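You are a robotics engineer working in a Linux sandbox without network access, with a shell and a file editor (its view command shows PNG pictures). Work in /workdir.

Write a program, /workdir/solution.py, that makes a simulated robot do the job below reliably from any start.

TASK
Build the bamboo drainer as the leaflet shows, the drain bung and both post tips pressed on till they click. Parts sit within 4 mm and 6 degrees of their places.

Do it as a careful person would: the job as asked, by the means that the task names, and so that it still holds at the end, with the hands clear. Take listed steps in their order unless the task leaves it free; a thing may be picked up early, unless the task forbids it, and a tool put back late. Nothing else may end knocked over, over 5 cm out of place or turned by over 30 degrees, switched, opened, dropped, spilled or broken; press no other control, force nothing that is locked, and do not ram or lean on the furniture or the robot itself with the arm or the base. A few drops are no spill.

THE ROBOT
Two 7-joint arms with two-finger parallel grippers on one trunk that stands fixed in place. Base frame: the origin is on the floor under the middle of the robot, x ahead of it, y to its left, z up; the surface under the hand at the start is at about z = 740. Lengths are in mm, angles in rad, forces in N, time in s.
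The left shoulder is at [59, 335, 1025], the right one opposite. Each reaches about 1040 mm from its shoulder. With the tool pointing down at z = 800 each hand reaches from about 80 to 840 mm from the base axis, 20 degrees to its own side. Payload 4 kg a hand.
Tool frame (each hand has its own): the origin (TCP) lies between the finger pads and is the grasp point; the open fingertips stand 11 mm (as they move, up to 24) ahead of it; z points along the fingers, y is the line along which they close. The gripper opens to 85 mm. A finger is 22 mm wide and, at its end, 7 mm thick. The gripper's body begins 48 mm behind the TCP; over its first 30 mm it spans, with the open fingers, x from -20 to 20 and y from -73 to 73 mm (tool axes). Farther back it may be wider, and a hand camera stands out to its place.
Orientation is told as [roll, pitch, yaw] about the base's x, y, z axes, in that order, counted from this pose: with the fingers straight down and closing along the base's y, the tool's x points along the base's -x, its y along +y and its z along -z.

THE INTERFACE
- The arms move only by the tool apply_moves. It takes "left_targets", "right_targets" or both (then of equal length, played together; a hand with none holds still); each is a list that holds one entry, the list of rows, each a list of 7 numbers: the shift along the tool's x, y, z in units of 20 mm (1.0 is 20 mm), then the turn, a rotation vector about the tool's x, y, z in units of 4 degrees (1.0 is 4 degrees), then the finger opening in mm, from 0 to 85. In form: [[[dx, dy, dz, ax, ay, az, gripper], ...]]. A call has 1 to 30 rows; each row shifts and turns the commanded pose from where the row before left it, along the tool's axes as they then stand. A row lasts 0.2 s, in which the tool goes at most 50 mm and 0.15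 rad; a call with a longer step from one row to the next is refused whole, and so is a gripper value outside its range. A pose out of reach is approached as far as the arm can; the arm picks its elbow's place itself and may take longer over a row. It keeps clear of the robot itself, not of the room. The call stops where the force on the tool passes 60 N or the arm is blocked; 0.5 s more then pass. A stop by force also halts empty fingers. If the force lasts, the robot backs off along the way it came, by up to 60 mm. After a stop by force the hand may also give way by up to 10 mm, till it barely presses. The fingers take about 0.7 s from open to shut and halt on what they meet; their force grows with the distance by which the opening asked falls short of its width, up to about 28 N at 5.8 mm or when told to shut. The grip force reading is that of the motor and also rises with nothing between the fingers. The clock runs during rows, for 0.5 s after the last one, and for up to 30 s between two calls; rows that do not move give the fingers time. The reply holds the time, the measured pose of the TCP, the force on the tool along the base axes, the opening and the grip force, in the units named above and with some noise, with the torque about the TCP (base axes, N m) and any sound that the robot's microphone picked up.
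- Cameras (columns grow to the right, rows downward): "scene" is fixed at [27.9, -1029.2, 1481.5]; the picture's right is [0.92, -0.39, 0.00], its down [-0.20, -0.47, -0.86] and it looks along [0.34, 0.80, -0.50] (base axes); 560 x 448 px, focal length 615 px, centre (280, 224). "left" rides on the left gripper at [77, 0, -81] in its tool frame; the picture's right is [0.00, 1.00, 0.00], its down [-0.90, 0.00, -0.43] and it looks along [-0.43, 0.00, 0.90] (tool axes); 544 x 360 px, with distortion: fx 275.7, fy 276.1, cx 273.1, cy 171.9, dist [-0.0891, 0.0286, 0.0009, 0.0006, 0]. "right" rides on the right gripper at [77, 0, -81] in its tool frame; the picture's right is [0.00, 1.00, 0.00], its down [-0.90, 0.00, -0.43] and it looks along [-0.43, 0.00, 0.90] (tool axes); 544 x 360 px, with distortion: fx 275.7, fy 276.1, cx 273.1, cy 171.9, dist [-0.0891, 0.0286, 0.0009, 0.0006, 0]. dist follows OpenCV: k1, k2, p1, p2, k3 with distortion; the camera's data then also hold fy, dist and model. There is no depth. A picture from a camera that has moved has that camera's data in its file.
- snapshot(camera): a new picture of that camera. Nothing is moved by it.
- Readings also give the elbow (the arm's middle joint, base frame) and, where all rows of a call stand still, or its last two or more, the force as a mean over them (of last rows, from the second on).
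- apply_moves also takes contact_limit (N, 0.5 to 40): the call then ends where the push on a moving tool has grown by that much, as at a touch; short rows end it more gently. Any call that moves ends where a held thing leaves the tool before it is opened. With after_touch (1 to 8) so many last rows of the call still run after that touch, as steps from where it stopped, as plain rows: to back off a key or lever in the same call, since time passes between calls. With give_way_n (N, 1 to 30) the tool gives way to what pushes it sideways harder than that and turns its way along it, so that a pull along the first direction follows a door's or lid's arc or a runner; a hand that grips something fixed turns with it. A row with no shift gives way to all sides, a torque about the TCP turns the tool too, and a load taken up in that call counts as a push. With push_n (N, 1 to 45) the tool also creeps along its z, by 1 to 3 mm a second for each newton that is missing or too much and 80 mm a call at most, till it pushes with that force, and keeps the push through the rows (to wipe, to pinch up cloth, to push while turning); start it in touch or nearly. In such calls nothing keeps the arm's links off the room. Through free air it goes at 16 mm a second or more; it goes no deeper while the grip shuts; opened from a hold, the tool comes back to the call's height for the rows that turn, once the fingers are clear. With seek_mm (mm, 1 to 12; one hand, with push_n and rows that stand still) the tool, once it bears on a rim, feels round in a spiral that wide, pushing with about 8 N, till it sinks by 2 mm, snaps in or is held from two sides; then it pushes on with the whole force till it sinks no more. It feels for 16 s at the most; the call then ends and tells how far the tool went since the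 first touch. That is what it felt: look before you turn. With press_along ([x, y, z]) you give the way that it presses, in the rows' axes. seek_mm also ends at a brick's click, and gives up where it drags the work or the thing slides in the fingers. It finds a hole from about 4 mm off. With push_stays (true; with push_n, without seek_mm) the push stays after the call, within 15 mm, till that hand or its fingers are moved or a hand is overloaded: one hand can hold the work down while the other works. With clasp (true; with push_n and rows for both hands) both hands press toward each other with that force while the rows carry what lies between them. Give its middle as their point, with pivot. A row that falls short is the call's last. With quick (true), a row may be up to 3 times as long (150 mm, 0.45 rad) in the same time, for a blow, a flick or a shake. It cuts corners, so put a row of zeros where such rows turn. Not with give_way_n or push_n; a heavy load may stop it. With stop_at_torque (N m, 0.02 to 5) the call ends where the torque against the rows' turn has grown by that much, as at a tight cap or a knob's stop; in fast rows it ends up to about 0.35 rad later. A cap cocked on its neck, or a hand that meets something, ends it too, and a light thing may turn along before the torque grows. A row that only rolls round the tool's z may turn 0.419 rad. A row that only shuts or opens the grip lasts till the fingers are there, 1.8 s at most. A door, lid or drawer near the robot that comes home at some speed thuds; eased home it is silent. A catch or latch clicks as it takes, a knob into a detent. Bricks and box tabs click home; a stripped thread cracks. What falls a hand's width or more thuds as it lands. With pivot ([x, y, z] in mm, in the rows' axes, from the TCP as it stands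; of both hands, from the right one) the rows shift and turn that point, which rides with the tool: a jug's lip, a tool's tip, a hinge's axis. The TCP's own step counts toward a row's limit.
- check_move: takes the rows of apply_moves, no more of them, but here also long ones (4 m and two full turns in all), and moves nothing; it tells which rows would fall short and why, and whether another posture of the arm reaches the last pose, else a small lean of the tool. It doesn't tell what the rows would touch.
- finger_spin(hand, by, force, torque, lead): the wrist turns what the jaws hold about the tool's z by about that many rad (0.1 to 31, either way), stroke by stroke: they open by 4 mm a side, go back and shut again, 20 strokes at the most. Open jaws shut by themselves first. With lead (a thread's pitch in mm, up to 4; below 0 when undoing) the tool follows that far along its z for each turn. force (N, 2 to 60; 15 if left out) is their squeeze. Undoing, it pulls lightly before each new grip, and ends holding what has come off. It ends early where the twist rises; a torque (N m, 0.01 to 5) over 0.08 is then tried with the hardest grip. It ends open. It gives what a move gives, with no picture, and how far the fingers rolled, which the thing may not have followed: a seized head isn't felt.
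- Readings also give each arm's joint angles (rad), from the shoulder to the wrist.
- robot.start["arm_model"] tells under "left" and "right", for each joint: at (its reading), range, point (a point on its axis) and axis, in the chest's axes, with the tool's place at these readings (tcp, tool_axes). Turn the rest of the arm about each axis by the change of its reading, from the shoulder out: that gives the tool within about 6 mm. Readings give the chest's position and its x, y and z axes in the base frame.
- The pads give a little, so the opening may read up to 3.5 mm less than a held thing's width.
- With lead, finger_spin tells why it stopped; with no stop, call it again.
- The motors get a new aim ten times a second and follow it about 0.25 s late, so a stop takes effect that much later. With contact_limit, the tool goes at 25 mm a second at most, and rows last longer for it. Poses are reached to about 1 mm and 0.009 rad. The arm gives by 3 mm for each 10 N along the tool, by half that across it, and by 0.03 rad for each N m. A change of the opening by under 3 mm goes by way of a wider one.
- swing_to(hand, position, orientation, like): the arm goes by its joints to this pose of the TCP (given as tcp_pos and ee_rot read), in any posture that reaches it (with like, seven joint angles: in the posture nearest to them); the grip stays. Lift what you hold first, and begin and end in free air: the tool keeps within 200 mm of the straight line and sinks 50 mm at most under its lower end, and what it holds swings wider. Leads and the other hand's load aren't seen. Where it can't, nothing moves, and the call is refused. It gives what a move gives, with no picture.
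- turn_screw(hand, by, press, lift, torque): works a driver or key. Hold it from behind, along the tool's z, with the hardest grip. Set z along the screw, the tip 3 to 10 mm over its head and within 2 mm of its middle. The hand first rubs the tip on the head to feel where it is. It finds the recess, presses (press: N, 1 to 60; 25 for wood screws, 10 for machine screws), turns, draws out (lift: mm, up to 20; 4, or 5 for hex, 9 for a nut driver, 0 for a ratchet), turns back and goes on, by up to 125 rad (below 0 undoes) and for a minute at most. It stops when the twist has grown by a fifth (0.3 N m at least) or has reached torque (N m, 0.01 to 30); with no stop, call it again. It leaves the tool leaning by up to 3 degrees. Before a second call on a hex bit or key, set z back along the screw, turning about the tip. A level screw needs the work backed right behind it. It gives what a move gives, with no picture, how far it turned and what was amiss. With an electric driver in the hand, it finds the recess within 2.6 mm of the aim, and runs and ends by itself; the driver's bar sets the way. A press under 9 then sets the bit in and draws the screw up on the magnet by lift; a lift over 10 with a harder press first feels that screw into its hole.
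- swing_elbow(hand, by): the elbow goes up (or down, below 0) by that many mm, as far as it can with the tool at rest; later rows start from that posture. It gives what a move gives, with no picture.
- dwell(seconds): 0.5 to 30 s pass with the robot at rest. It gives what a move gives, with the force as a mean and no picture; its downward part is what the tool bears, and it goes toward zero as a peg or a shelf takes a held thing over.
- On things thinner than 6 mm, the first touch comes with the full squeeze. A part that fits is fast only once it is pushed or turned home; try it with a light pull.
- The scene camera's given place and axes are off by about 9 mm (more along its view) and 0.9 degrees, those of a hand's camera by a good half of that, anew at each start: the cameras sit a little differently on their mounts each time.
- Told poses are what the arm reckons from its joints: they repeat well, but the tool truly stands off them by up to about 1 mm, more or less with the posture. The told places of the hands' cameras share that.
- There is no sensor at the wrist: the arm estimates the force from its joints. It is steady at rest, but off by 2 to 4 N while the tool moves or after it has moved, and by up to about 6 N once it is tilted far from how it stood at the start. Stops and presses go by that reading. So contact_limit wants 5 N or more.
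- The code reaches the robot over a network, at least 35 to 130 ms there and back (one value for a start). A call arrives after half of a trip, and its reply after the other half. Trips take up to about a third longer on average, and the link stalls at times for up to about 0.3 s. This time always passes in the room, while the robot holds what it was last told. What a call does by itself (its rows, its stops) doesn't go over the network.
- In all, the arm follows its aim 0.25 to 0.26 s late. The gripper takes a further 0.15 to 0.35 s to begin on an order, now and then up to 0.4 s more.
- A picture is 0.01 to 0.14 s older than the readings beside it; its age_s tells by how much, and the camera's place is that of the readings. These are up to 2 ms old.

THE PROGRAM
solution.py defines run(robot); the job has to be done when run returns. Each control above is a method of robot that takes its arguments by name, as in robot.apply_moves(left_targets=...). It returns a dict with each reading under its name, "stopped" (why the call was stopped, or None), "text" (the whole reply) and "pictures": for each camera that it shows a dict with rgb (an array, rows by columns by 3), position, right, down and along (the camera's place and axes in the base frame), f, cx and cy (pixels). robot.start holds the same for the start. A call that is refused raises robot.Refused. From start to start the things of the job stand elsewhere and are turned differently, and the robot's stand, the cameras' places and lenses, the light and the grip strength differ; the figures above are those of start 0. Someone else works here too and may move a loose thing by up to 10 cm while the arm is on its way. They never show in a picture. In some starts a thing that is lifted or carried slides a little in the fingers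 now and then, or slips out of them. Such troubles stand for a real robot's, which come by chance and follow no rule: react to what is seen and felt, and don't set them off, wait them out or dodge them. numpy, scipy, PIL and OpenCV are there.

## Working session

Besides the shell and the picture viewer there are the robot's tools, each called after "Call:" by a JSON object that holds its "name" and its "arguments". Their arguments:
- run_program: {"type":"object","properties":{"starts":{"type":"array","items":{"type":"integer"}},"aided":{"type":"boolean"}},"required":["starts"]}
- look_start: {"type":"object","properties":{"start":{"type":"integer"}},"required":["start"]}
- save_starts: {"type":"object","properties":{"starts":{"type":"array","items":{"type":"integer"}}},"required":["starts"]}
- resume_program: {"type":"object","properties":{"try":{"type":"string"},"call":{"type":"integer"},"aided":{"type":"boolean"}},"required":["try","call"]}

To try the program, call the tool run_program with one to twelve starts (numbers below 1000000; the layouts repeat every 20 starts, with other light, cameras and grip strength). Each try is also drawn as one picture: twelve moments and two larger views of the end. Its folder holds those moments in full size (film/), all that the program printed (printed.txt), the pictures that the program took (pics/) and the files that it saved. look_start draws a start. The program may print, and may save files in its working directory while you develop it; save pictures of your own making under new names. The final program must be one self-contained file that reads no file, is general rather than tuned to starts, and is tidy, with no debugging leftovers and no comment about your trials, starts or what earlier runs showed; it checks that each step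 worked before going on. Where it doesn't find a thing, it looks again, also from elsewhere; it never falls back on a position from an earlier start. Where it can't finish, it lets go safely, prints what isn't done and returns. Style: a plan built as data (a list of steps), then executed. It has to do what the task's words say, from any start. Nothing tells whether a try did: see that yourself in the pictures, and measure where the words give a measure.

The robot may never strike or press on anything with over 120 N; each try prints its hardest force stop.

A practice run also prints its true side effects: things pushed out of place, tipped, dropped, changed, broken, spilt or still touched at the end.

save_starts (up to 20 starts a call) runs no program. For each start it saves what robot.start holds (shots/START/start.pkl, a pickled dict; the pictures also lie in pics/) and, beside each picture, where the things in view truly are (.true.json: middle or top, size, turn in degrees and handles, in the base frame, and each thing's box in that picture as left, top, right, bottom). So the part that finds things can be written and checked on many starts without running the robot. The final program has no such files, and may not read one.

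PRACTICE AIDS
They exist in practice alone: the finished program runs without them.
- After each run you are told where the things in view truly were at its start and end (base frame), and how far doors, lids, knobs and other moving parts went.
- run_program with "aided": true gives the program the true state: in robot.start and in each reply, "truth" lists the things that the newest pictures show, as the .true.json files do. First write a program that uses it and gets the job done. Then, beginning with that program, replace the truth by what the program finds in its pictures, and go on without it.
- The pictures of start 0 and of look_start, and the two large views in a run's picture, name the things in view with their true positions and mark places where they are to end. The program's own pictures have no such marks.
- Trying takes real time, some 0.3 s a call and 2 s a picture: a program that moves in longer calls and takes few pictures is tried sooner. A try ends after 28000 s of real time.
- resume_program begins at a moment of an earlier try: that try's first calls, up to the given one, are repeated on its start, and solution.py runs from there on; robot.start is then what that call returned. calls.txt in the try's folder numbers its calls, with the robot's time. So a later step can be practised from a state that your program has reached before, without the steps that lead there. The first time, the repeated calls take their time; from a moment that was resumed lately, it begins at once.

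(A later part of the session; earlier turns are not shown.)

```bash
cd /workdir && cat src/f_plan.py; cat drop.py; cat build.py; cat devlog.py
```

```text
# ---------------------------------------------------------------- the plan

@dataclass(frozen=True)
class Step:
    """Set a part of this kind on its host, with its foot at this place in the host's frame."""
    name: str
    kind: str
    host: str
    seat: tuple


RAILS = ["cup-side rail", "other rail"]
PLAN = [
    Step("drain bung", "bung", "base", (*DRAIN, FLOOR)),
    *[Step(rail, "rail", "base", (*at, FLOOR)) for rail, at in zip(RAILS, RAIL_SEATS)],
    *[Step(f"peg {i} of the {rail}", "peg", rail, (x, 0, 0)) for rail in RAILS for i, x in enumerate(PEG_HOLES, 1)],
    Step("cup", "cup", "base", (*RING, FLOOR)),
    Step("divider", "divider", "cup", (0, 0, 4)),
    *[Step(f"post {i}", "post", "base", (*at, FLOOR)) for i, at in enumerate(SOCKETS, 1)],
    *[Step(f"tip of post {i}", "tip", f"post {i}", (0, 0, 113)) for i in (1, 2)],
]


# ---------------------------------------------------------------- choosing how to hold a part

def opening_for(width):
    return min(width + 11, 85)


@lru_cache(None)
def hand_body(opening):
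    """Points that fill the fingers, and points that fill the palm, the wrist and the camera."""
    rest = [box((-20, 20), (-38, 38), (-78, -48)), lathe((42, -78), (48, -190), (48, -HAND)),
            box((35, 108), (-24, 24), (-115, -68))]
    return filled(finger_pieces(opening), 8.0), filled(rest, 14.0)


def lowest_finger(tool, width):
    return min(tool(np.concatenate(finger_pieces(opening)))[:, 2].min() for opening in (width, opening_for(width)))


def crowding(tool, width, clutter):
    """How little room the hand has around a thing of this width: 0 is plenty, 30 is a touch."""
    fingers, rest = map(tool, hand_body(opening_for(width)))
    rooms = clutter.gaps(fingers, 15).min() / 15, min(clutter.gaps(rest, 26).min(), rest[:, 2].min() - TABLE) / 26
    return sum(30 * (1 - room) ** 3 for room in rooms)


def easiest(arm, options, grips, width, clutter, limit, watch=None):
    """Of these poses of a part, the one that suits some grips best and leaves some points in sight, as (cost, pose)."""
    strains = [max(arm.strain((option @ grip).shifted(rise * Z)) for grip in grips for rise in (0, 110))
               for option in options]
    best = (limit, options[0])
    for i in np.argsort(strains):
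        if strains[i] < best[0]:
            tools = [options[i] @ grip for grip in grips]
            hidden = 0 if watch is None else clutter.hides(tools[0](arm.mount.p) + 40 * Z, watch).mean()
            cost = strains[i] + max(crowding(tool, width, clutter) for tool in tools) + 2 * hidden
            best = min(best, (cost, options[i]), key=lambda option: option[0])
    return best


def easiest_turn(arm, kind, pose, grasp, clutter, limit=np.inf):
    """Of the poses in which a part looks the same, the one that suits this grasp best, as (cost, pose)."""
    part = PARTS[kind]
    options = [pose @ level(0, 0, 0, yaw) for yaw in np.arange(0, 6.28, part.period or 15 * DEG)]
    return easiest(arm, options, [grasp], part.width, clutter, limit, pose(circle(8, part.depth + 8, n=6)))


def easiest_spot(arm, kind, axes, grasp, width, spots, clutter, limit=np.inf):
    """Where to put a part down that has these axes, but for its yaw, as (cost, pose).

    One that is put down lying needs room for the hand to take it again, leaning over its top."""
    pose, grips = Pose(R=axes), [grasp]
    bottom = min(pose(bulk(kind))[:, 2].min(), lowest_finger(pose @ grasp, width) - 1.5)
    pose = pose.shifted(-np.r_[pose(middle(kind))[:2], bottom])
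    if crowding((pose @ grasp).shifted((TABLE + FLOOR) * Z), width, Clutter([])) > limit:
        return limit, pose
    if pose.tilt > 45 * DEG and kind != "rail":
        leaning = Pose(pose(PARTS[kind].top * Z), facing(np.arctan2(axes[1, 2], axes[0, 2]), 50 * DEG))
        grips.append(pose.inverse() @ leaning @ Pose(-20 * Z))
    options = [level(*spot, yaw) @ pose for spot in spots for yaw in np.r_[0:360:30] * DEG]
    roomy = [option for option in options if clutter.gaps(option(bulk(kind)[::23]), 8).min() == 8]
    return easiest(arm, roomy or options, grips, width, clutter, limit)


def grasps(kind):
    """The ways to hold an upright part, as (cost, the tool's pose in the part's frame), the plainest first."""
    part, found = PARTS[kind], []
    height = (part.low + part.top) / 2
    twists = np.r_[0:90:15] * DEG if kind == "divider" else [np.pi / 2 * (kind != "rail")]
    offsets = (0, -20, 20, -40, 40, -60, 60) if kind == "rail" else [0]
    for lean, twist, offset in product(np.r_[-21:22:7] * DEG, twists, offsets):
        pads = Pose((offset, 0, height + 9 * abs(lean)), facing(twist, lean))
        tool = pads @ Pose((0, 0, height - part.low - reach_of_fingers(part.width)))
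        found.append((12 * abs(lean) + abs(offset) / 30, tool))
    return sorted(found, key=lambda grasp: grasp[0])


def choose_grasp(arms, kind, pose, seat, clutter):
    """The arm and the tool's pose with which a part is best taken from its pose to its seat."""
    lowest, choice = np.inf, None
    for (cost, grasp), arm in product(grasps(kind), arms):
        cost += 0.3 * arms.index(arm)
        if cost < lowest:
            taking, turned = easiest_turn(arm, kind, pose, grasp, clutter, lowest - cost)
            cost += taking + easiest_turn(arm, kind, seat, grasp, clutter, lowest - cost - taking + 0.01)[0]
            if cost < lowest:
                lowest, choice = cost, (arm, turned @ grasp)
    dbg("  grasp", kind, choice[0].name, lowest, choice[1].p, choice[0].angles(choice[1]) / DEG)  # dbg
    return choice


def side_grasps(kind, pose):
    """The tool's poses in which the fingers close across a fallen part."""
    fallen, bed = FALLEN[kind], max(pose(bulk(kind))[:, 2].min(), TABLE)
    if kind == "rail":
        length, lines = X, [min(pose.R.T[1:], key=lambda axis: abs(axis[2]))]
    elif pose.tilt > 165 * DEG:
        length, lines = Z, circle(1, 0, n=8)[:4]
    else:
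        length, lines = Z, [unit(np.cross(Z, pose.R[:, 2]))]
    for line, side, lean, hold in product(lines, (-1, 1), np.r_[-60:61:7.5] * DEG, fallen.holds):
        ahead = unit(np.cross(Z, side * line))
        axes = np.c_[ahead, side * line, np.cross(ahead, side * line)] @ turn(lean * Y)
        pads = Pose(pose(hold * length + middle(kind) * (1 - length)), axes)
        tool = pads @ Pose((fallen.bite - reach_of_fingers(fallen.width)) * Z)
        yield tool.shifted(max(bed + 1.5 - lowest_finger(tool, fallen.width), 0) * Z)


def turnings(kind, pose, tool):
    """The axes that a fallen part in this grasp may be put down with, as (cost, axes): upright, or on the way there."""
    fallen, tilt = FALLEN[kind], pose.tilt / DEG
    if tilt > 165:
        hinge, goals = tool.R[:, 1], [(0, 100), (0, 260), (15, 180)]
    else:
        stays = min(fallen.tilts, key=lambda rest: abs(rest - tilt))
        hinge, goals = unit(np.cross(pose.R[:, 2], Z)), [(0, 0), (2, min(fallen.settles, tilt)), (15, stays)]
    return [(cost, turn((tilt - goal) * DEG * hinge) @ pose.R) for cost, goal in goals]


def easiest_turning(takings, kind, width, spots, clutter):
    """Of ways to take a part, as (cost, arm, its pose, the tool's pose), the one to put it down best with.

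    Gives that arm and those poses, and the tool's pose for putting the part down."""
    plans = [(cost + more, arm, pose, tool, axes)
             for cost, arm, pose, tool in takings for more, axes in turnings(kind, pose, tool)]
    lowest, choice = np.inf, None
    for cost, arm, pose, tool, axes in sorted(plans, key=lambda plan: plan[0]):
        grasp = pose.inverse() @ tool
        if cost < lowest - 1 and (Pose(R=axes) @ grasp).tilt > 112 * DEG:
            putting, goal = easiest_spot(arm, kind, axes, grasp, width, spots, clutter, lowest - cost + 0.01)
            if cost + putting < lowest:
                lowest, choice = cost + putting, (arm, pose, tool, goal @ grasp)
    if not choice:
        raise Trouble(f"there is no way to put the {kind} down")
    dbg("  turning", kind, choice[0].name, lowest, *[x for t in choice[2:] for x in (t.p.round(), (choice[0].angles(t) / DEG).round())])  # dbg
    return choice


def choose_turning(arms, kind, lying, spots, clutter):
    """How to take a fallen part so that it can be brought nearer to upright, as (arm, its pose, the tool's pose)."""
    width, takings = FALLEN[kind].width, []
    for pose in [lying, end_for_end(kind, lying)][:1 + FALLEN[kind].reversible]:
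        for tool in side_grasps(kind, pose):
            room = crowding(tool, width, clutter)
            takings += [(room + max(arm.strain(tool), arm.strain(tool.shifted(80 * Z))), arm, pose, tool)
                        for arm in arms]
    return easiest_turning(takings, kind, width, spots, clutter)[:3]

# ---- practice only: let parts fall on purpose
class _Enough(Exception): pass
_D = {'at': None, 't0': _time.time(), 'end': 1e9, 'rng': np.random.default_rng()}
_P = dict(bung=1, rail=.7, peg=.35, cup=1, divider=1, post=.7, tip=.8)
_play, _carry = Arm.play, Job.carry_out
def _play2(self, rows, **options):
    job = _S['job']
    if _time.time() - _D['t0'] > 1900: raise RuntimeError('time budget')
    if _S['n'] > _D['end']: _D['end'] = 1e9; raise _Enough()
    if job.things and job.held and _D['at'] is not None and np.abs(rows).max() > 0:
        k = _D['at']; _D['at'] -= len(rows)
        if len(rows) > k:
            _D['at'] = None
            if k > 24: _play(self, rows[:k - 24], **options); rows, k = rows[k - 24:], 24
            rs = [[*map(float, r), self.asked if i < k else min(self.opening + 10, 85)] for i, r in enumerate((list(rows) + [np.zeros(6)] * 3)[:k + 4])]
            self.reply = self.robot.apply_moves(**{f"{self.name}_targets": [rs]}, **options)
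            dbg('DROP', job.held.kind, job.base.pose.inverse()(job.held.pose.p).round())
            self.grip(0)
            raise Trouble('dropped')
    return _play(self, rows, **options)
def _carry2(self, step):
    _D['at'] = int(_D['rng'].integers(5, 17)) if _D['rng'].random() < _P[step.kind] else None
    thing = next(thing for thing in self.of_kind(step.kind) if thing not in self.built.values())
    _D['end'] = _S['n'] + 200
    try: _carry(self, step)
    except (Trouble, _Enough) as why:
        dbg('FAILED', step.name); _D['at'] = None; _D['end'] = 1e9; self.withdraw(); self.built['x' + step.name] = thing
    self.vain_searches = 0
Arm.play, Job.carry_out = _play2, _carry2
_print = print
def print(*a, **k):
    if 'file' in k or 'CRASH' in a: _print(*a, **k)
"""build.py [final] [only=regex] [resume=RUN:CALL] [extra=file]"""
import sys, glob, pickle, base64, re
a = dict(x.split('=', 1) if '=' in x else (x, 1) for x in sys.argv[1:])
src = ''.join(open(f).read() for f in sorted(glob.glob('/workdir/src/*.py')))
if 'final' in a:
    src = ''.join(l for l in src.splitlines(True) if not l.rstrip().endswith('# dbg'))
    src = re.sub(r'\n\n\n+( +)', r'\n\n\1', src)
else:
    dev = {k: a[k] for k in ('only',) if k in a}
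    if 'calls' in a: dev['calls'] = int(a['calls'])
    if 'resume' in a:
        run, n = a['resume'].split(':'); n = int(n)
        N = pickle.load(open(f'runs/{run}/notes.pkl', 'rb'))
        st = N['cps'].get(n) or [x for x in N['notes'] if x['n'] <= n][-1]['state']
        first = pickle.load(open('shots/0/start.pkl', 'rb'))
        for p in first['pictures'].values(): del p['rgb']
        dev.update(n=n, state=base64.b64encode(pickle.dumps((st, first))).decode())
    src += f'\n_DEV = {dev!r}\n' + open('devlog.py').read() + (open(a['extra']).read() if 'extra' in a else '')
compile(src, 'solution.py', 'exec')
open('/workdir/solution.py', 'w').write(src); print(len(src.splitlines()), 'lines')


# ---- practice only: record every call and reply
import pickle as _pk, traceback as _tb, sys as _sys, base64 as _b64, re as _re, time as _time
class _Rec:
    def __init__(s, r):
        s._r = r; s.start = r.start; s.Refused = r.Refused; s.log = [('start', {}, s._slim(r.start))]
    def _slim(s, d):
        d = dict(d); d['pictures'] = {k: {a: b for a, b in v.items() if a != 'rgb'} for k, v in (d.get('pictures') or {}).items()}
        return d
    def __getattr__(s, n):
        def f(**k):
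            if len(s.log) > _DEV.get('calls', 900): raise RuntimeError('call budget')
            d = getattr(s._r, n)(**k); s.log.append((n, k, s._slim(d))); _S['n'] = len(s.log)-1+_S['n0']
            if 't' in d: _S['t'] = d['t']
            if 'truth' in d: _S['truth'] = d['truth']
            return d
        return f
_S = {'n': 0, 'n0': 0, 't': 0, 'f': None, 'notes': [], 'cps': {}}
def dbg(*a):
    with np.printoptions(precision=2, suppress=True, linewidth=200):
        print(f"[{_S['n']} {_S['t']:.0f}s]", *[round(float(x), 2) if isinstance(x, (float, np.floating)) else x for x in a], file=_S['f'] or _sys.stdout, flush=True)
def extra(reply):
    return ' | '.join(l[:200] for l in reply['text'].split('\n') if l and not _re.match(r'(left[_ ]|right[_ ]|t:|chest|stopped in row.*changed by as much)', l))[:400]
def _pp(p): return (p.p.tolist(), p.R.tolist())
def _up(t): return Pose(t[0], np.array(t[1]))
def note(what, kind, view, pose, before, quality, frame=None):
    frame = frame or Pose(before.p)
    d = frame.inverse() @ pose @ before.inverse() @ frame
    dbg('  ', what, kind, 'q', quality, 'd', d.p, Rotation.from_matrix(d.R).as_rotvec()/DEG, 'at', pose.p.round(1))
    _S['notes'].append(dict(n=_S['n'], what=what, kind=kind, pose=_pp(pose), before=_pp(before), q=quality, state=_state(_S['job'])))
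def _state(job):
    def ref(h): return None if h is None else h.name if isinstance(h, Arm) else job.things.index(h)
    return dict(arms=[(a.name, _pp(a.mount), a.offset.tolist(), a.cast.tolist(), a.asked) for a in job.arms],
                things=[(t.kind, _pp(t.local), ref(t.host)) for t in job.things], built={k: ref(t) for k, t in job.built.items()},
                lost=[bool(t.lost) for t in job.things], ground=job.ground.astype(np.int16).tobytes())
def _restore(job, st):
    job.arms.sort(key=lambda a: a.name != st['arms'][0][0])
    for a, (n, m, o, c, asked) in zip(job.arms, st['arms']): a.mount, a.offset, a.cast, a.asked = _up(m), np.array(o), np.array(c), asked
    job.things[:] = [Thing(k, _up(p)) for k, p, h in st['things']]
    for t, (k, p, h) in zip(job.things, st['things']):
        t.host = None if h is None else job.things[h] if isinstance(h, int) else next(a for a in job.arms if a.name == h)
    for t, l in zip(job.things, st.get('lost', [])): t.lost = l
    job.ground = np.frombuffer(st['ground'], np.int16).reshape(-1, 3).astype(float)
    job.built.clear(); job.built.update({k: job.things[i] for k, i in st['built'].items()})
def checkpoint(job):
    _S['cps'][_S['n']] = _state(job); dbg('checkpoint', _S['n'], 'cpu', _time.process_time())
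def dev_skip(job, s):
    skip = s.name in job.built or not _re.search(_DEV.get('only', ''), s.name) or s.host != 'base' and s.host not in job.built
    if not skip: checkpoint(job)
    return skip
_run = run
_init = Job.__init__
def _init2(self, robot):
    _init(self, robot); _S['job'] = self
Job.__init__ = _init2
def run(robot):
    rec = _Rec(robot); _S['f'] = open('log.txt', 'w')
    if 'state' in _DEV:
        st, first = _pk.loads(_b64.b64decode(_DEV['state'])); _S['n0'] = _S['n'] = _DEV['n']
        for p in first['pictures'].values(): p['rgb'] = np.zeros((9, 9, 3))
        rec.start = {**first, **robot.start, 'pictures': first['pictures']}
        rec.start.update({k: v for k, v in rec.dwell(seconds=0.5).items() if k != 'pictures'})
        Job.survey = lambda job: _restore(job, st)
    try:
        _run(rec)
    except Exception:
        _tb.print_exc(file=_S['f']); print('CRASH', _tb.format_exc()[-120:])
    finally:
        _pk.dump(rec.log, open('calls.pkl', 'wb')); _pk.dump({k: _S[k] for k in ('notes', 'cps', 'n0')}, open('notes.pkl', 'wb')); _S['f'].close()
```

```bash
cd /workdir && sed -n 1,290p src/g_job.py
```

```text
# ---------------------------------------------------------------- the things on the table

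LOOSE = {"base": 1, "rack": 1, "leaflet": 1, "rail": 2, "cup": 1, "divider": 1, "tip": 2, "bung": 1}
SEEN = 0.45                 # the share of a thing's outline that has to lie on edges
OVERVIEW = TABLE + 340
LOOKOUTS = [(330, 320), (560, 320), (560, 70), (330, 70)]


def sure(kind):
    return PARTS[kind].sure if kind in PARTS else SEEN


class Thing:
    """A thing whose pose follows its host: another thing, an arm, or None for the table."""

    def __init__(self, kind, pose, host=None):
        self.kind, self.host = kind, host
        self.lost, self.hard_to_see, self.balks = False, False, 0
        self.pose = pose

    @property
    def pose(self):
        return self.host.pose @ self.local if self.host else self.local

    @pose.setter
    def pose(self, pose):
        self.local = self.host.pose.inverse() @ pose if self.host else pose

    @property
    def shape(self):
        return (SEATED if isinstance(self.host, Thing) else ANYWHERE)[self.kind]

    @property
    def cloud(self):
        return self.pose(bulk(self.kind))

    @property
    def centre(self):
        return self.pose(middle(self.kind)) if self.kind in PARTS else self.pose.p

    def hand_to(self, host):
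        pose, self.host = self.pose, host
        self.pose = pose


class Bench:
    """Knows where the things are, and moves the hands among them."""

    def __init__(self, robot):
        self.arms = [Arm(robot, "right"), Arm(robot, "left")]
        self.things, self.vain_searches = [], 0
        self.ground = np.zeros((0, 3))      # places on the table amid the kit

    @property
    def arm(self):
        """The arm that is at work."""
        return self.arms[0]

    @property
    def held(self):
        return next((thing for thing in self.things if thing.host is self.arm), None)

    @property
    def base(self):
        return self.of_kind("base")[0]

    def of_kind(self, kind):
        return [thing for thing in self.things if thing.kind == kind]

    def clutter(self, *but):
        """The things whose places are known, but for these."""
        def counts(thing):
            return not isinstance(thing, Thing) or not thing.lost and counts(thing.host)

        return Clutter([thing.cloud for thing in self.things if thing not in but and counts(thing)])

    # ---- moving

    def safe_height(self, poses, floor):
        """The height to which lower poses must be raised to keep hand and load clear, and over a floor."""
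        arm, held = self.arm, self.held
        load = [held.local(bulk(held.kind))] if held else []
        body = np.concatenate([*hand_body(round(max(arm.opening, arm.asked))), *load])[::2]
        clutter, z = self.clutter(held), min(pose.p[2] for pose in poses)
        for pose in poses:
            while z < OVERVIEW and (pose.raised(z)(body)[:, 2].min() < floor
                                    or clutter.gaps(pose.raised(z)(body), 18).min() < 18):
                z += 10
        return z

    def travel(self, goal):
        """Takes the hand up as far as the way needs, across, and down to a pose."""
        arm, way = self.arm, self.arm.way(goal, 20)
        movable = [PARTS[thing.kind].top for thing in self.things if thing.kind in PARTS and not thing.host]
        z = self.safe_height(way, TABLE + 15 + max(movable + [45]) if len(way) > 3 else TABLE)
        if z > way[0].p[2] + 3:
            arm.go(arm.nearest(way[0].raised(z)))
        arm.go(arm.nearest(goal.raised(z)))
        if np.linalg.norm(arm.pose.p - goal.p) > 4:
            arm.go(goal, 5, contact_limit=TOUCH)
        dbg("   travel z", z - TABLE, "j", arm.reading("joint angles"), "elbow", arm.reading("elbow")[2])  # dbg

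    def park(self):
        arm = self.arm
        aside = Pose((380, arm.side * 560, OVERVIEW), facing(arm.side * 70 * DEG))
        try:
            self.travel(aside)
        except Trouble:
            if arm.pose.p[2] < OVERVIEW - 100:
                raise
        if flat(arm.pose.p - aside.p) > 15 or np.abs(arm.reading("joint angles") - ELBOW_UP).max() > 1.3:
            arm.swing(aside)

    def use(self, arm):
        if arm is not self.arm:
            self.park()
            self.arms.reverse()
        if arm.tangled:
            self.park()

    # ---- looking

    def look_from(self, x, y, z, twist=20, back=0):
        """A picture with the hand over a place, or so far back from it, as near as the arm gets."""
        arm = self.arm
        yaw = arm.side * max(arm.side * arm.bearing(Pose((x, y, z), DOWN)) + twist * DEG, 0)
        out = level(x, y, 0, yaw)(-back * X)[:2] - arm.shoulder[:2]
        pose = Pose((*arm.shoulder[:2] + unit(out) * np.clip(flat(out), 170, 620), z), facing(yaw))
        self.travel(pose.raised(self.safe_height([pose], TABLE + 155)))
        return arm.look()

    def look_round(self, shift=0):
        return [self.look_from(x - shift, self.arm.side * (y - shift), OVERVIEW) for x, y in LOOKOUTS]

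    def look_over(self, place, height):
        """Pictures of a place from three sides."""
        if not self.held:
            self.use(self.arms[int(self.arm.side * place[1] < -120)])
            self.arm.asked = 85.0
        return [self.look_from(*place[:2], TABLE + height, twist, 60) for twist in (20, 135, 250)]

    def calibrate_arm(self):
        """Fits the hand camera's mount to pictures of the base; gives the pictures and the base's pose."""
        arm, marks = self.arm, SHAPES["base"][1:]
        for shift in (0, 40, 80):
            views = self.look_round(shift)
            arm.mount = rough_mount(views, arm.mount)
            for base, _ in find_standing("base", remounted(views, arm.mount)):
                views += [self.look_from(*(base.p[:2] - (40, 0)), TABLE + height, twist)
                          for height, twist in ((250, 30), (250, 115), (250, 200), (170, 200), (170, 115), (170, 30))]
                mount, (base,) = calibrate(views, [(marks, base)], arm.mount)
                rails = find_standing("rail", remounted(views, mount))[:2]
                rails = [(SHAPES["rail"], pose.shifted((base.p[2] - TABLE) * Z)) for pose, fit in rails if fit > 0.55]
                mount, (base, *_) = calibrate(views, [(marks, base)] + rails, mount)
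                quality = refine(remounted(views, mount), marks, base, ON_TABLE)[1]
                dbg("calibrated", arm.name, quality, mount.p, base.p, base.yaw / DEG, len(rails))  # dbg
                if quality > 0.7:
                    arm.mount = mount
                    return views[:6], base
        raise Trouble("the drainer's base was not found")

    def survey(self):
        """Calibrates both hands and finds the whole kit."""
        views, centre = [], None
        for arm in self.arms[::-1]:
            self.use(arm)
            seen, base = self.calibrate_arm()
            if centre is None or flat(centre - base.p) > 6:
                views, centre = [], np.r_[base.p[:2], TABLE]
            arm.offset = centre - base.p
            for view in seen:
                view.tool = view.tool.shifted(arm.offset)
            views += remounted(seen, arm.mount)
        for shift in (40, 40, 80, 80, None):
            self.take_stock(views)
            missing = [kind for kind, count in LOOSE.items() if len(self.of_kind(kind)) < count]
            if not missing:
                break
            if not shift:
                raise Trouble(f"not found: {', '.join(missing)}")
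            self.use(self.arms[1])
            views = self.look_round(shift)
        kit = np.concatenate([thing.cloud[:, :2] for thing in self.things if thing.kind != "leaflet"])
        sides, places = ConvexHull(kit).equations, AREA[::4, ::4].reshape(-1, 3) + TABLE * Z
        self.ground = places[(places[:, :2] @ sides[:, :2].T + sides[:, 2]).max(1) < -35]

    def take_stock(self, views):
        for kind, count in LOOSE.items():
            wanted = count - len(self.of_kind(kind))
            if wanted:
                clutter = self.clutter()
                found = find_rack(views, RACK_SLOTS) if kind == "rack" else find_standing(kind, views, clutter)
                for pose in credible(kind, found, clutter, sure(kind))[:wanted]:
                    thing = Thing(kind, pose)
                    riders = [Thing(rider, pose @ Pose(at), thing) for rider, at in RACK_SLOTS if kind == "rack"]
                    self.things += [thing, *riders]

    def seen_in_place(self, thing, views):
        return refine(views, thing.shape, thing.pose, (1, 1, 0, 0, 0, 0.01), clutter=self.clutter(thing))[1] > 0.8

    def locate(self, thing, views):
        """Fits a thing near where it should be; tells whether it, or something that sits on it, is seen there."""
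        thing.lost = False
        before, clutter, play = thing.pose, self.clutter(thing), (2, 2, 0, 0, 0, 0.02)
        guess, _ = best_of(views, thing.shape, before, around(before, 5, 1, np.r_[-1:2] * DEG), clutter)
        pose, quality = refine(views, thing.shape, before, play, clutter=clutter)
        other, better = refine(views, thing.shape, guess, play, clutter=clutter)
        if better > quality + 0.05:
            pose, quality = other, better
        note("locate", thing.kind, views[0], pose, before, quality)  # dbg
        if quality >= sure(thing.kind):
            thing.pose = pose
        else:
            thing.lost = not any(self.seen_in_place(rider, views) for rider in self.things if rider.host is thing)
        return not thing.lost

    def is_there(self, thing, view):
        """Tells whether a thing is where the hand has come for it, and searches for it if not.

        One that the search finds in the same place is taken on trust the next time."""
        trusted, thing.hard_to_see = thing.hard_to_see, False
        if self.locate(thing, [view]) or trusted:
            thing.lost = False
            return True
        last = thing.centre
        self.search(thing)
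        thing.hard_to_see = np.linalg.norm(thing.centre - last) < 4
        return False

    def candidates(self, thing, views, place):
        """Where a lost thing may be, as (pose, quality)."""
        if thing.kind in PARTS:
            return find_fallen(thing.kind, views, place, 165, self.clutter())
        if thing.kind == "rack":
            return find_rack(views, [(rider.kind, rider.local.p) for rider in self.things if rider.host is thing])
        return find_standing(thing.kind, views, self.clutter())

    def confirm(self, kind, guess):
        """Looks closely at what seems to be a part; gives its pose in a list if it is one."""
        if kind not in PARTS:
            return [guess]
        place, clutter = guess(middle(kind)), self.clutter()
        found = find_fallen(kind, self.look_over(place, 170), place, 25, clutter)
        for pose, quality in found: note("fallen", kind, None, pose, pose, quality)  # dbg
        return credible(kind, found, clutter, sure(kind) + 0.1)

    def search(self, thing):
        """Finds a thing again: moved along with what it sits in, near where it was, or anywhere amid the kit."""
        dbg(" SEARCH", thing.kind, thing.pose.p)  # dbg
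        if thing.host:
            self.search(thing.host)
        last, views = thing.centre, self.look_over(thing.centre, 260)
        if (thing.host or thing.kind not in PARTS) and self.locate(thing, views):
            return
        low, high = self.ground.min(0), self.ground.max(0)
        others = box((low[0] + 60, high[0] - 60), np.linspace(low[1], high[1], 4), [TABLE])
        for place in [last, *sorted(others, key=lambda place: flat(place - last))]:
            views = views if place is last else self.look_over(place, 260)
            found = self.candidates(thing, views, place)
            for guess in credible(thing.kind, found, self.clutter(), 0.8 * sure(thing.kind))[:2]:
                for pose in self.confirm(thing.kind, guess):
                    thing.host, thing.local, thing.lost = None, pose, False
                    return
        self.vain_searches += 1
        raise Trouble(f"the {thing.kind} was not found again")

    def measure_held(self, view, way=Z, pivot=PADS):
        """Fits the held part's pose in the fingers, where it may have slid along a way and tipped about a pivot."""
        arm, thing, views = self.arm, self.held, []
        if arm.opening < PARTS[thing.kind].width - 4:
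            raise Trouble(f"the {thing.kind} slipped out of the fingers")
        pose, quality = fit_held([view.in_tool_frame()], thing.kind, thing.local)
        note("held", thing.kind, view, view.tool @ pose, thing.pose, quality, view.tool @ PADS)  # dbg
        if quality < SEEN:
            for rise in (40, 25):
                arm.rise(rise)
                views.append(arm.look().in_tool_frame())
            pose, quality = fit_slid(views, thing.kind, thing.local, way, pivot)
            note("slid", thing.kind, view, arm.pose @ pose, thing.pose, quality, arm.pose @ PADS)  # dbg
            arm.go(view.tool, 5, contact_limit=TOUCH)
        if quality >= SEEN:
            thing.local = pose

    # ---- taking and putting down

    def free_spots(self, thing, count=8):
        """The places amid the kit, on the table or the base's floor, that have the most room."""
        on_base = (np.abs(self.base.pose.inverse()(self.ground)[:, :2]) < (150, 100)).all(1)
```

```bash
cd /workdir && sed -n 290,540p src/g_job.py
```

```text
        on_base = (np.abs(self.base.pose.inverse()(self.ground)[:, :2]) < (150, 100)).all(1)
        places, spots = self.ground + FLOOR * on_base[:, None] * Z, []
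        room = np.minimum(self.clutter(thing).gaps(places + 5 * Z, 80),
                          np.linalg.norm(places - self.base.pose((*DRAIN, FLOOR)), axis=1) - 13)
        while len(spots) < count and (not spots or room.max() > 25):
            spots.append(places[room.argmax()])
            room[np.linalg.norm(places - spots[-1], axis=1) < 60] = 0
        return spots

    def pick(self, thing, arm, tool, width):
        """Takes a part with the tool in this pose; tells whether the part was still there."""
        grasp = thing.pose.inverse() @ tool
        clear = thing.cloud[:, 2].max() - lowest_finger(tool, width)
        self.use(arm)
        arm.asked = opening_for(width)
        self.travel(tool.shifted((clear + 26) * Z))
        if not self.is_there(thing, arm.look()):
            return False
        tool, thing.lost = thing.pose @ grasp, True     # till the fingers have it, they may push it away
        arm.go(tool.shifted((clear + 3) * Z), 5, contact_limit=TOUCH)
        if arm.move(tool, 5, contact_limit=TOUCH):
            arm.ease()
            if np.linalg.norm(arm.pose.p - tool.p) > 6:
                arm.shunned.append(tool)
                raise Trouble(f"the fingers did not get around the {thing.kind}")
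        arm.grip(0)
        miss = tool.inverse() @ arm.pose
        dbg("   shut", arm.opening, arm.reading("finger_force"), "miss", miss.p, "force", arm.reading("contact_force"))  # dbg
        if abs(arm.opening - width) > 3.5:
            arm.shunned.append(tool)
            raise Trouble(f"the fingers shut to {arm.opening:.0f} mm on the {thing.kind}")
        miss = Pose(miss.p * (1, 0, 1), turn(Rotation.from_matrix(miss.R).as_rotvec() * Y))
        thing.host, thing.local, thing.lost = arm, (grasp @ miss).inverse(), False
        return True

    def let_go(self, host=None):
        arm, thing = self.arm, self.held
        thing.hand_to(host)
        arm.grip(opening_for(round(arm.opening)))
        if not host:
            arm.go(arm.pose @ Pose(-35 * Z), 4)
        arm.rise(max(thing.cloud[:, 2].max() - lowest_finger(arm.pose, arm.opening), 0) + 22)

    def put_down(self):
        """Puts the held part down upright, or else in a pose from which that is easier."""
        arm, held = self.arm, self.held
        held.lost = True
        arm.rise(30, TABLE + 160)
        *_, tool = easiest_turning([(0, arm, held.pose, arm.pose)], held.kind, round(arm.opening),
                                   self.free_spots(held), self.clutter())
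        self.travel(tool.shifted(25 * Z))
        arm.move(tool.shifted(-4 * Z), 1.5, contact_limit=TOUCH)
        arm.ease()
        dbg("   put down", arm.pose.p - tool.p, held.pose.tilt / DEG, arm.reading("contact_force"))  # dbg
        self.let_go()

    def turn_over(self, thing):
        spots, clutter = self.free_spots(thing), self.clutter(thing)
        arm, thing.pose, tool = choose_turning(self.arms, thing.kind, thing.pose, spots, clutter)
        if self.pick(thing, arm, tool, FALLEN[thing.kind].width):
            self.put_down()

    def back_off(self):
        """Gets the hand free after something went wrong; tells whether it has lost its part."""
        arm, held = self.arm, self.held
        with suppress(Trouble):
            arm.ease()
            if not held and arm.asked < arm.opening + 2:
                arm.grip(arm.opening + 12)
            arm.rise(50, TABLE + 200)
        dropped = held and arm.opening < PARTS[held.kind].width - 4
        if dropped:
            held.hand_to(None)
            held.lost = True
        if arm.pose.tilt < 155 * DEG:
            with suppress(Trouble):
                arm.go(arm.nearest(Pose(arm.pose.p, facing(arm.angles(arm.pose)[2])).raised(TABLE + 220)))
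        return dropped

    def withdraw(self):
        """Puts down what the hand still holds, and takes the hand away."""
        for _ in range(3):
            try:
                if self.held:
                    self.put_down()
            except Trouble:
                self.back_off()
        with suppress(Trouble):
            self.park()


# ---------------------------------------------------------------- building

class Job(Bench):
    def __init__(self, robot):
        super().__init__(robot)
        self.built = {}

    def host(self, step):
        return self.base if step.host == "base" else self.built[step.host]

    def seat(self, step):
        """Where the step's part belongs. A round host passes on the turn of the base."""
        host = self.host(step)
        return level(*host.pose(step.seat), (host if host.kind == "rail" else self.base).pose.yaw)

    def miss(self, thing, step):
        """The part's pose as seen from its seat."""
        return self.seat(step).inverse() @ thing.pose

    def fetch(self, thing, step):
        """Does what comes next to get a part upright into a hand; tells whether it is there now."""
        if thing.lost:
            if self.held:
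                self.put_down()
            self.search(thing)
        if not self.held and thing.pose.tilt > 8 * DEG:
            self.turn_over(thing)
        elif not self.held:
            arm, tool = choose_grasp(self.arms, thing.kind, thing.pose, self.seat(step), self.clutter(thing))
            if self.pick(thing, arm, tool, PARTS[thing.kind].width):
                arm.rise(30)
        return self.held is thing

    def line_up(self, thing, step):
        """Brings the held part over its seat and measures both; gives the tool's pose for the seated part."""
        arm, host = self.arm, self.host(step)
        for _ in range(4):
            turned = easiest_turn(arm, thing.kind, self.seat(step), thing.local.inverse(), self.clutter(thing))[1]
            spin = self.seat(step).inverse() @ turned
            self.travel((turned @ thing.local.inverse()).shifted((PARTS[thing.kind].depth + 28) * Z))
            view = arm.look()
            self.measure_held(view)
            if self.is_there(host, view) and flat(self.miss(thing, step).p) < 10 and thing.pose.tilt < 6 * DEG:
                return self.seat(step) @ spin @ thing.local.inverse()
        raise Trouble(f"the {thing.kind} did not come over its place")

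    def insert(self, thing, step):
        arm, part = self.arm, PARTS[thing.kind]
        arm.clicks = 0
        seated, home = self.line_up(thing, step), 4.5 if part.clicks else 3
        for height in (part.depth + 10, part.depth + 3, -3):
            if arm.move(seated.shifted(height * Z), 4 if height > 0 else 2, contact_limit=TOUCH):
                break
        dbg("   down", self.miss(thing, step).p, arm.reading("contact_force"))  # dbg
        sank = arm.press(12, seek_mm=4) if self.miss(thing, step).p[2] > home else arm.press(12)
        height = self.miss(thing, step).p[2]
        dbg("   in", self.miss(thing, step).p, arm.reading("contact_force"))  # dbg
        if height > home and not sank and not (part.clicks and arm.clicks):
            arm.shunned.append(seated)
            arm.rise(part.depth + 20 - height)
            if abs(height - part.depth) < 8:
                # It bore on the rim, which tells how far it stands out of the fingers.
                thing.pose = thing.pose.shifted((part.depth - height) * Z)
                self.measure_held(arm.look(), X, Pose(thing.local.p))
            thing.balks += 1
            thing.lost = thing.balks % 2 == 0       # to be put down and taken anew
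            raise Trouble(f"the {thing.kind} did not go in")
        for force, options in ((16, {"seek_mm": 4}), (20, {})):
            if part.clicks and not arm.clicks:
                arm.press(force, **options)

    def press_on_top(self, thing):
        """Presses a part home with the shut fingertips."""
        arm = self.arm
        touch = Pose(thing.pose(PARTS[thing.kind].top * Z), arm.pose.R) @ Pose(-reach_of_fingers(0) * Z)
        self.travel(touch.shifted(22 * Z))
        arm.grip(0)
        arm.move(touch.shifted(-3 * Z), 2, contact_limit=TOUCH)
        for force in (25, 40):
            if not arm.clicks:
                arm.press(force)
        arm.rise(25)
        arm.grip(opening_for(PARTS[thing.kind].width))

    def misfit(self, thing, step, views):
        """How far the pictures show a part over its seat, or turned on it; endless if they don't show it there."""
        part, seat, clutter = PARTS[thing.kind], self.seat(step), self.clutter(thing)
        yaws = np.r_[-45:45:3] * DEG if thing.kind == "divider" else [0]
        poses = [seat @ level(0, 0, z, yaw) for z in range(min(part.depth, 22) + 2) for yaw in yaws]
        fits = [refine(views, thing.shape, guess, (0.5, 0.5, 1.5, 0.01, 0.01, 0.02), clutter=clutter)
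                for guess in (seat, best_of(views, thing.shape, seat, poses, clutter)[0])]
        pose, quality = fits[fits[1][1] > fits[0][1] + 0.1]
        note("sits", thing.kind, views[0], pose, seat, quality)  # dbg
        miss = seat.inverse() @ pose
        if quality < (0.7 if len(views) == 1 else 0.55) or flat(miss.p) > 3 or miss.tilt > 5 * DEG:
            return np.inf
        thing.pose = pose
        return max(miss.p[2], 40 * abs(miss.yaw) * bool(part.period))

    def check(self, thing, step):
        """Sees that a part is home, and presses on one that has not clicked yet."""
        arm, part = self.arm, PARTS[thing.kind]
        misfit = self.misfit(thing, step, [arm.look()])
        if part.clicks and arm.clicks:
            return
        if misfit > 3 or thing.lost:
            views = self.look_over(self.seat(step).p, 190)
            self.locate(self.base, views)
            misfit = self.misfit(thing, step, views)
        if part.clicks and misfit < part.depth:
            self.arm.clicks, thing.lost = 0, False
            self.press_on_top(thing)
            if self.arm.clicks:
                return
            misfit = self.misfit(thing, step, self.look_over(self.seat(step).p, 190))
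        thing.lost = np.isinf(misfit)
        if misfit > (1.2 if part.clicks else 3):
            thing.hand_to(None)
            raise Trouble(f"the {thing.kind} does not sit in its place")

    def carry_out(self, step):
        dbg("STEP", step.name)  # dbg
        host = self.host(step)
        thing = next(thing for thing in self.of_kind(step.kind) if thing not in self.built.values())
        for _ in range(16):
            try:
                if thing.host is not host:
                    if not self.fetch(thing, step):
                        continue
                    self.insert(thing, step)
                    self.let_go(host)
                self.check(thing, step)
                self.built[step.name], thing.lost = thing, False
                return
            except Trouble as why:
                print(f"{step.name}: {why}")
                dbg("TROUBLE", why)  # dbg
                if self.back_off() and flat(self.miss(thing, step).p) < 15:
                    thing.hand_to(host)     # it may have dropped into its place
                for other in self.things:
                    other.lost = other.lost and other is thing
                if self.vain_searches > 1:
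                    break
        raise Trouble(f"the {step.name} could not be fitted")


def run(robot):
    job = Job(robot)
    try:
        job.survey()
        for step in PLAN:
            if dev_skip(job, step): continue  # dbg
            job.carry_out(step)
    except Trouble as why:
        print(f"Stopped: {why}. Not done: {', '.join(step.name for step in PLAN if step.name not in job.built)}.")
    checkpoint(job)  # dbg
    job.withdraw()
```

```bash
cd /workdir && cat t_plan.py && time python t_plan.py 2>&1 | cut -c1-260 | tail -50
```

```text
from off import *
import off,sys
off.dbg=lambda *a:None
class Rb: start=pickle.load(open('shots/0/start.pkl','rb'))
F=pickle.load(open('tmp/found.pkl','rb'))
F[0]=([(k,(up(p) if h is None else up(st['things'][h][1])@up(p)).p,(up(p) if h is None else up(st['things'][h][1])@up(p)).R) for st in [Run('009*').cps[42]] for k,p,h in st['things']],)
for s in F:
  job=Job(Rb)
  job.things=[Thing(k,Pose(p,R)) for k,p,R in F[s][0] if (s,k)!=(16,'leaflet')]
  job.built['base']=job.things[0];out=[];t0=time.time()
  for step in PLAN:
    thing=next(t for t in job.things if t.kind == step.kind and t not in job.built.values());cl=job.clutter(thing)
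    arm,tool=choose_grasp(job.arms, thing.kind, thing.pose, job.seat(step), cl)[-2:]
    if arm is not job.arm: job.arms.reverse()
    g=thing.pose.inverse()@tool; t2=easiest_turn(arm,thing.kind,job.seat(step),g,cl)[1]@g
    f,r=hand_body(opening_for(PARTS[thing.kind].width)); gap=[int(cl.gaps(t(b),40).min()) for t in (tool,t2) for b in (f,r)]
    a,b=arm.angles(tool)/DEG,arm.angles(t2)/DEG
    out.append(f"{step.kind[:3]}:{arm.name[0]}{a[2]:.0f}>{b[2]:.0f}"+(f"/L{a[1]:.0f}" if abs(a[1])>1 else '')+(f"/o{flat(g.p):.0f}" if flat(g.p)>12 else '')+(str(gap) if min(gap[::2])<9 or min(gap[1::2])<17 else '')+(f"!{max(arm.strain(tool),arm.strain(t2)):.0f}" if max(arm.strain(tool),arm.strain(t2))>3 else ''))
    thing.host=job.built[step.host];thing.local=Pose(step.seat);job.built[step.name]=thing
  print(s,int(time.time()-t0),'s',' '.join(out))
1 2 s bun:r-18>-30 rai:r-83>-90 rai:r-88>-90 peg:l23>15/L-7 peg:l-7>60 peg:l23>60 peg:l23>60 peg:l23>60 peg:l23>15 peg:l23>60 peg:l23>60 peg:l53>60 peg:l38>60 cup:r-51>-45 div:r-50>-45[40, 40, 6, 40] pos:l38>-15/L-7 pos:l53>15 tip:r0>-45/L7 tip:r-60>-45
4 1 s bun:r-27>-16 rai:l91>89 rai:l182>89/o60 peg:l-1>29 peg:l-1>59 peg:l29>59 peg:l29>59 peg:l29>59 peg:l29>29 peg:l29>59 peg:l29>59 peg:l59>59 peg:l59>59 cup:r-49>-31 div:r-44>-46[40, 40, 6, 40] pos:l59>14 pos:l59>14 tip:r-45>-46 tip:r-15>-16
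5 1 s bun:r-45>-30 rai:r-78>-90 rai:r-90>-90[5, 40, 16, 40] peg:l27>15/L-7 peg:l-3>60 peg:l27>60 peg:l27>60 peg:l27>60 peg:l27>15 peg:l27>60 peg:l27>60 peg:l57>60 peg:l57>60 cup:r-15>-45/L-14 div:r-80>-45[40, 40, 6, 40] pos:l42>-0/L-7 pos:l57>15 tip:r-47>-45 t
11 1 s bun:r-41>-15 rai:r-97>-90 rai:r-91>-90 peg:l14>30 peg:l164>45/L7 peg:l29>60 peg:l29>60 peg:l29>60 peg:l29>15 peg:l29>60 peg:l29>60 peg:l14>45/L7 peg:l29>45/L7 cup:l20>30 div:l-17>-0[40, 40, 6, 40] pos:l59>15 pos:l59>15 tip:l31>15 tip:r-33>-15
12 1 s bun:r-35>-13 rai:r-83>-88 rai:r-90>-88 peg:l-1>17 peg:l-1>62 peg:l29>62 peg:l29>62 peg:l29>62 peg:l29>17 peg:l29>62 peg:l29>62 peg:l-1>47/L7 peg:l29>62/L14 cup:r-50>-28 div:r-59>-43[40, 40, 6, 40] pos:l59>17 pos:l44>2 tip:r-46>-43 tip:r-29>-43
15 2 s bun:r-5>-17 rai:l89>88/o20[8, 40, 16, 40] rai:l88>88 peg:l5>28 peg:l170>43/L7 peg:l35>58 peg:l35>58 peg:l35>58 peg:l35>28 peg:l35>58 peg:l50>43/L7 peg:l5>43/L7 peg:l50>58/L14 cup:l24>28 div:l-21>43[40, 40, 6, 40] pos:l65>13 pos:l65>13 tip:r-45>-17 tip:r
16 1 s bun:r-26>-16 rai:l89>89[8, 18, 16, 40] rai:l75>89 peg:l13>29 peg:l13>59 peg:l43>59 peg:l43>59 peg:l43>59 peg:l43>29 peg:l43>59 peg:l43>59 peg:l73>59 peg:l58>59 cup:r-39>-31 div:r-41>-46[40, 40, 6, 40] pos:l73>14 pos:l73>14 tip:l10>14 tip:r-43>-16
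17 1 s bun:r-56>-17 rai:r-87>-92 rai:r-93>-92 peg:l-2>28 peg:l-2>58 peg:l28>58 peg:l28>58 peg:l28>58 peg:l28>13 peg:l28>58 peg:l28>58 peg:l58>58 peg:l43>58 cup:r-40>-32 div:r-37>-47[40, 40, 6, 40] pos:l58>13 pos:l58>13 tip:r-45>-47 tip:r-31>-47
0 2 s bun:r-65>-28 rai:r-105>-88 rai:r-86>-88 peg:l23>-13/L-14 peg:l173>122/L7 peg:l38>62 peg:l38>62 peg:l38>62 peg:l38>17 peg:l38>62 peg:l38>62 peg:l68>62 peg:l38>62 cup:r-50>-43 div:r-44>-43[40, 40, 6, 40] pos:l38>-28/L-14 pos:l53>-43/L-7 tip:r-30>-43 tip:r-
real	0m17.609s
user	0m17.325s
sys	0m0.110s
```

```bash
cd /workdir && python build.py calls=2200 extra=drop.py && cat rep2.py
```

```text
1793 lines
"""rep2.py RUNGLOB [width] [kind]: one line per step with a drop or trouble"""
import sys,glob,re
W=int((sys.argv+[300])[2]); K=(sys.argv+['',''])[3]
for d in sorted(glob.glob('runs/'+sys.argv[1]),key=lambda d:(d[:8],int(d.split('start')[1]))):
    print(d[5:]); ev=[]; prev=''
    def flush():
        s=' '.join(ev)
        if len(ev)>1 and re.search(K,s): print('  ',s if len(s)<W else s[:W-40]+' ... '+s[-35:])
    for l in open(d+'/log.txt'):
        n=l[1:].split(' ')[0]; t=re.sub(' +',' ',l.split(']',1)[-1].strip()); nums=lambda s:[round(float(x)) for x in re.findall(r'-?\d+\.?\d*',s)]
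        if t.startswith('STEP'): ev.append('>'+n) if len(ev)>1 else 0; flush(); ev=[re.sub(' of the (.).*',r'\1',t[5:])+':']
        elif t.startswith('DROP'): ev.append(n+' D'+','.join(map(str,nums(t))))
        elif t.startswith('SEARCH'): ev.append(n+'S'+t.split()[1][:2])
        elif t.startswith('found') and prev.startswith('fallen'): m=re.search(r'\), (\d+), ([\d.]+)',t); ev.append(f'({m[1]}d {m[2]})')
        elif t.startswith('turning') and not prev.startswith('shut'): ev.append('T'+t.split()[2][0]+str(nums(t)[0]))
        elif t.startswith('put down'): ev.append('put%d/%d'%(nums(t)[2],nums(t)[3]))
        elif t.startswith('TROUBLE') and 'dropped' not in t: ev.append(n+'!'+t[12:60].replace('hand did not arrive ',''))
        elif t.startswith(('FAILED','SWING')): ev.append(t.split()[0])
        elif 'Error' in l: ev.append(l.strip())
        if not t.startswith(('travel','reply')): prev=t
    flush()
```

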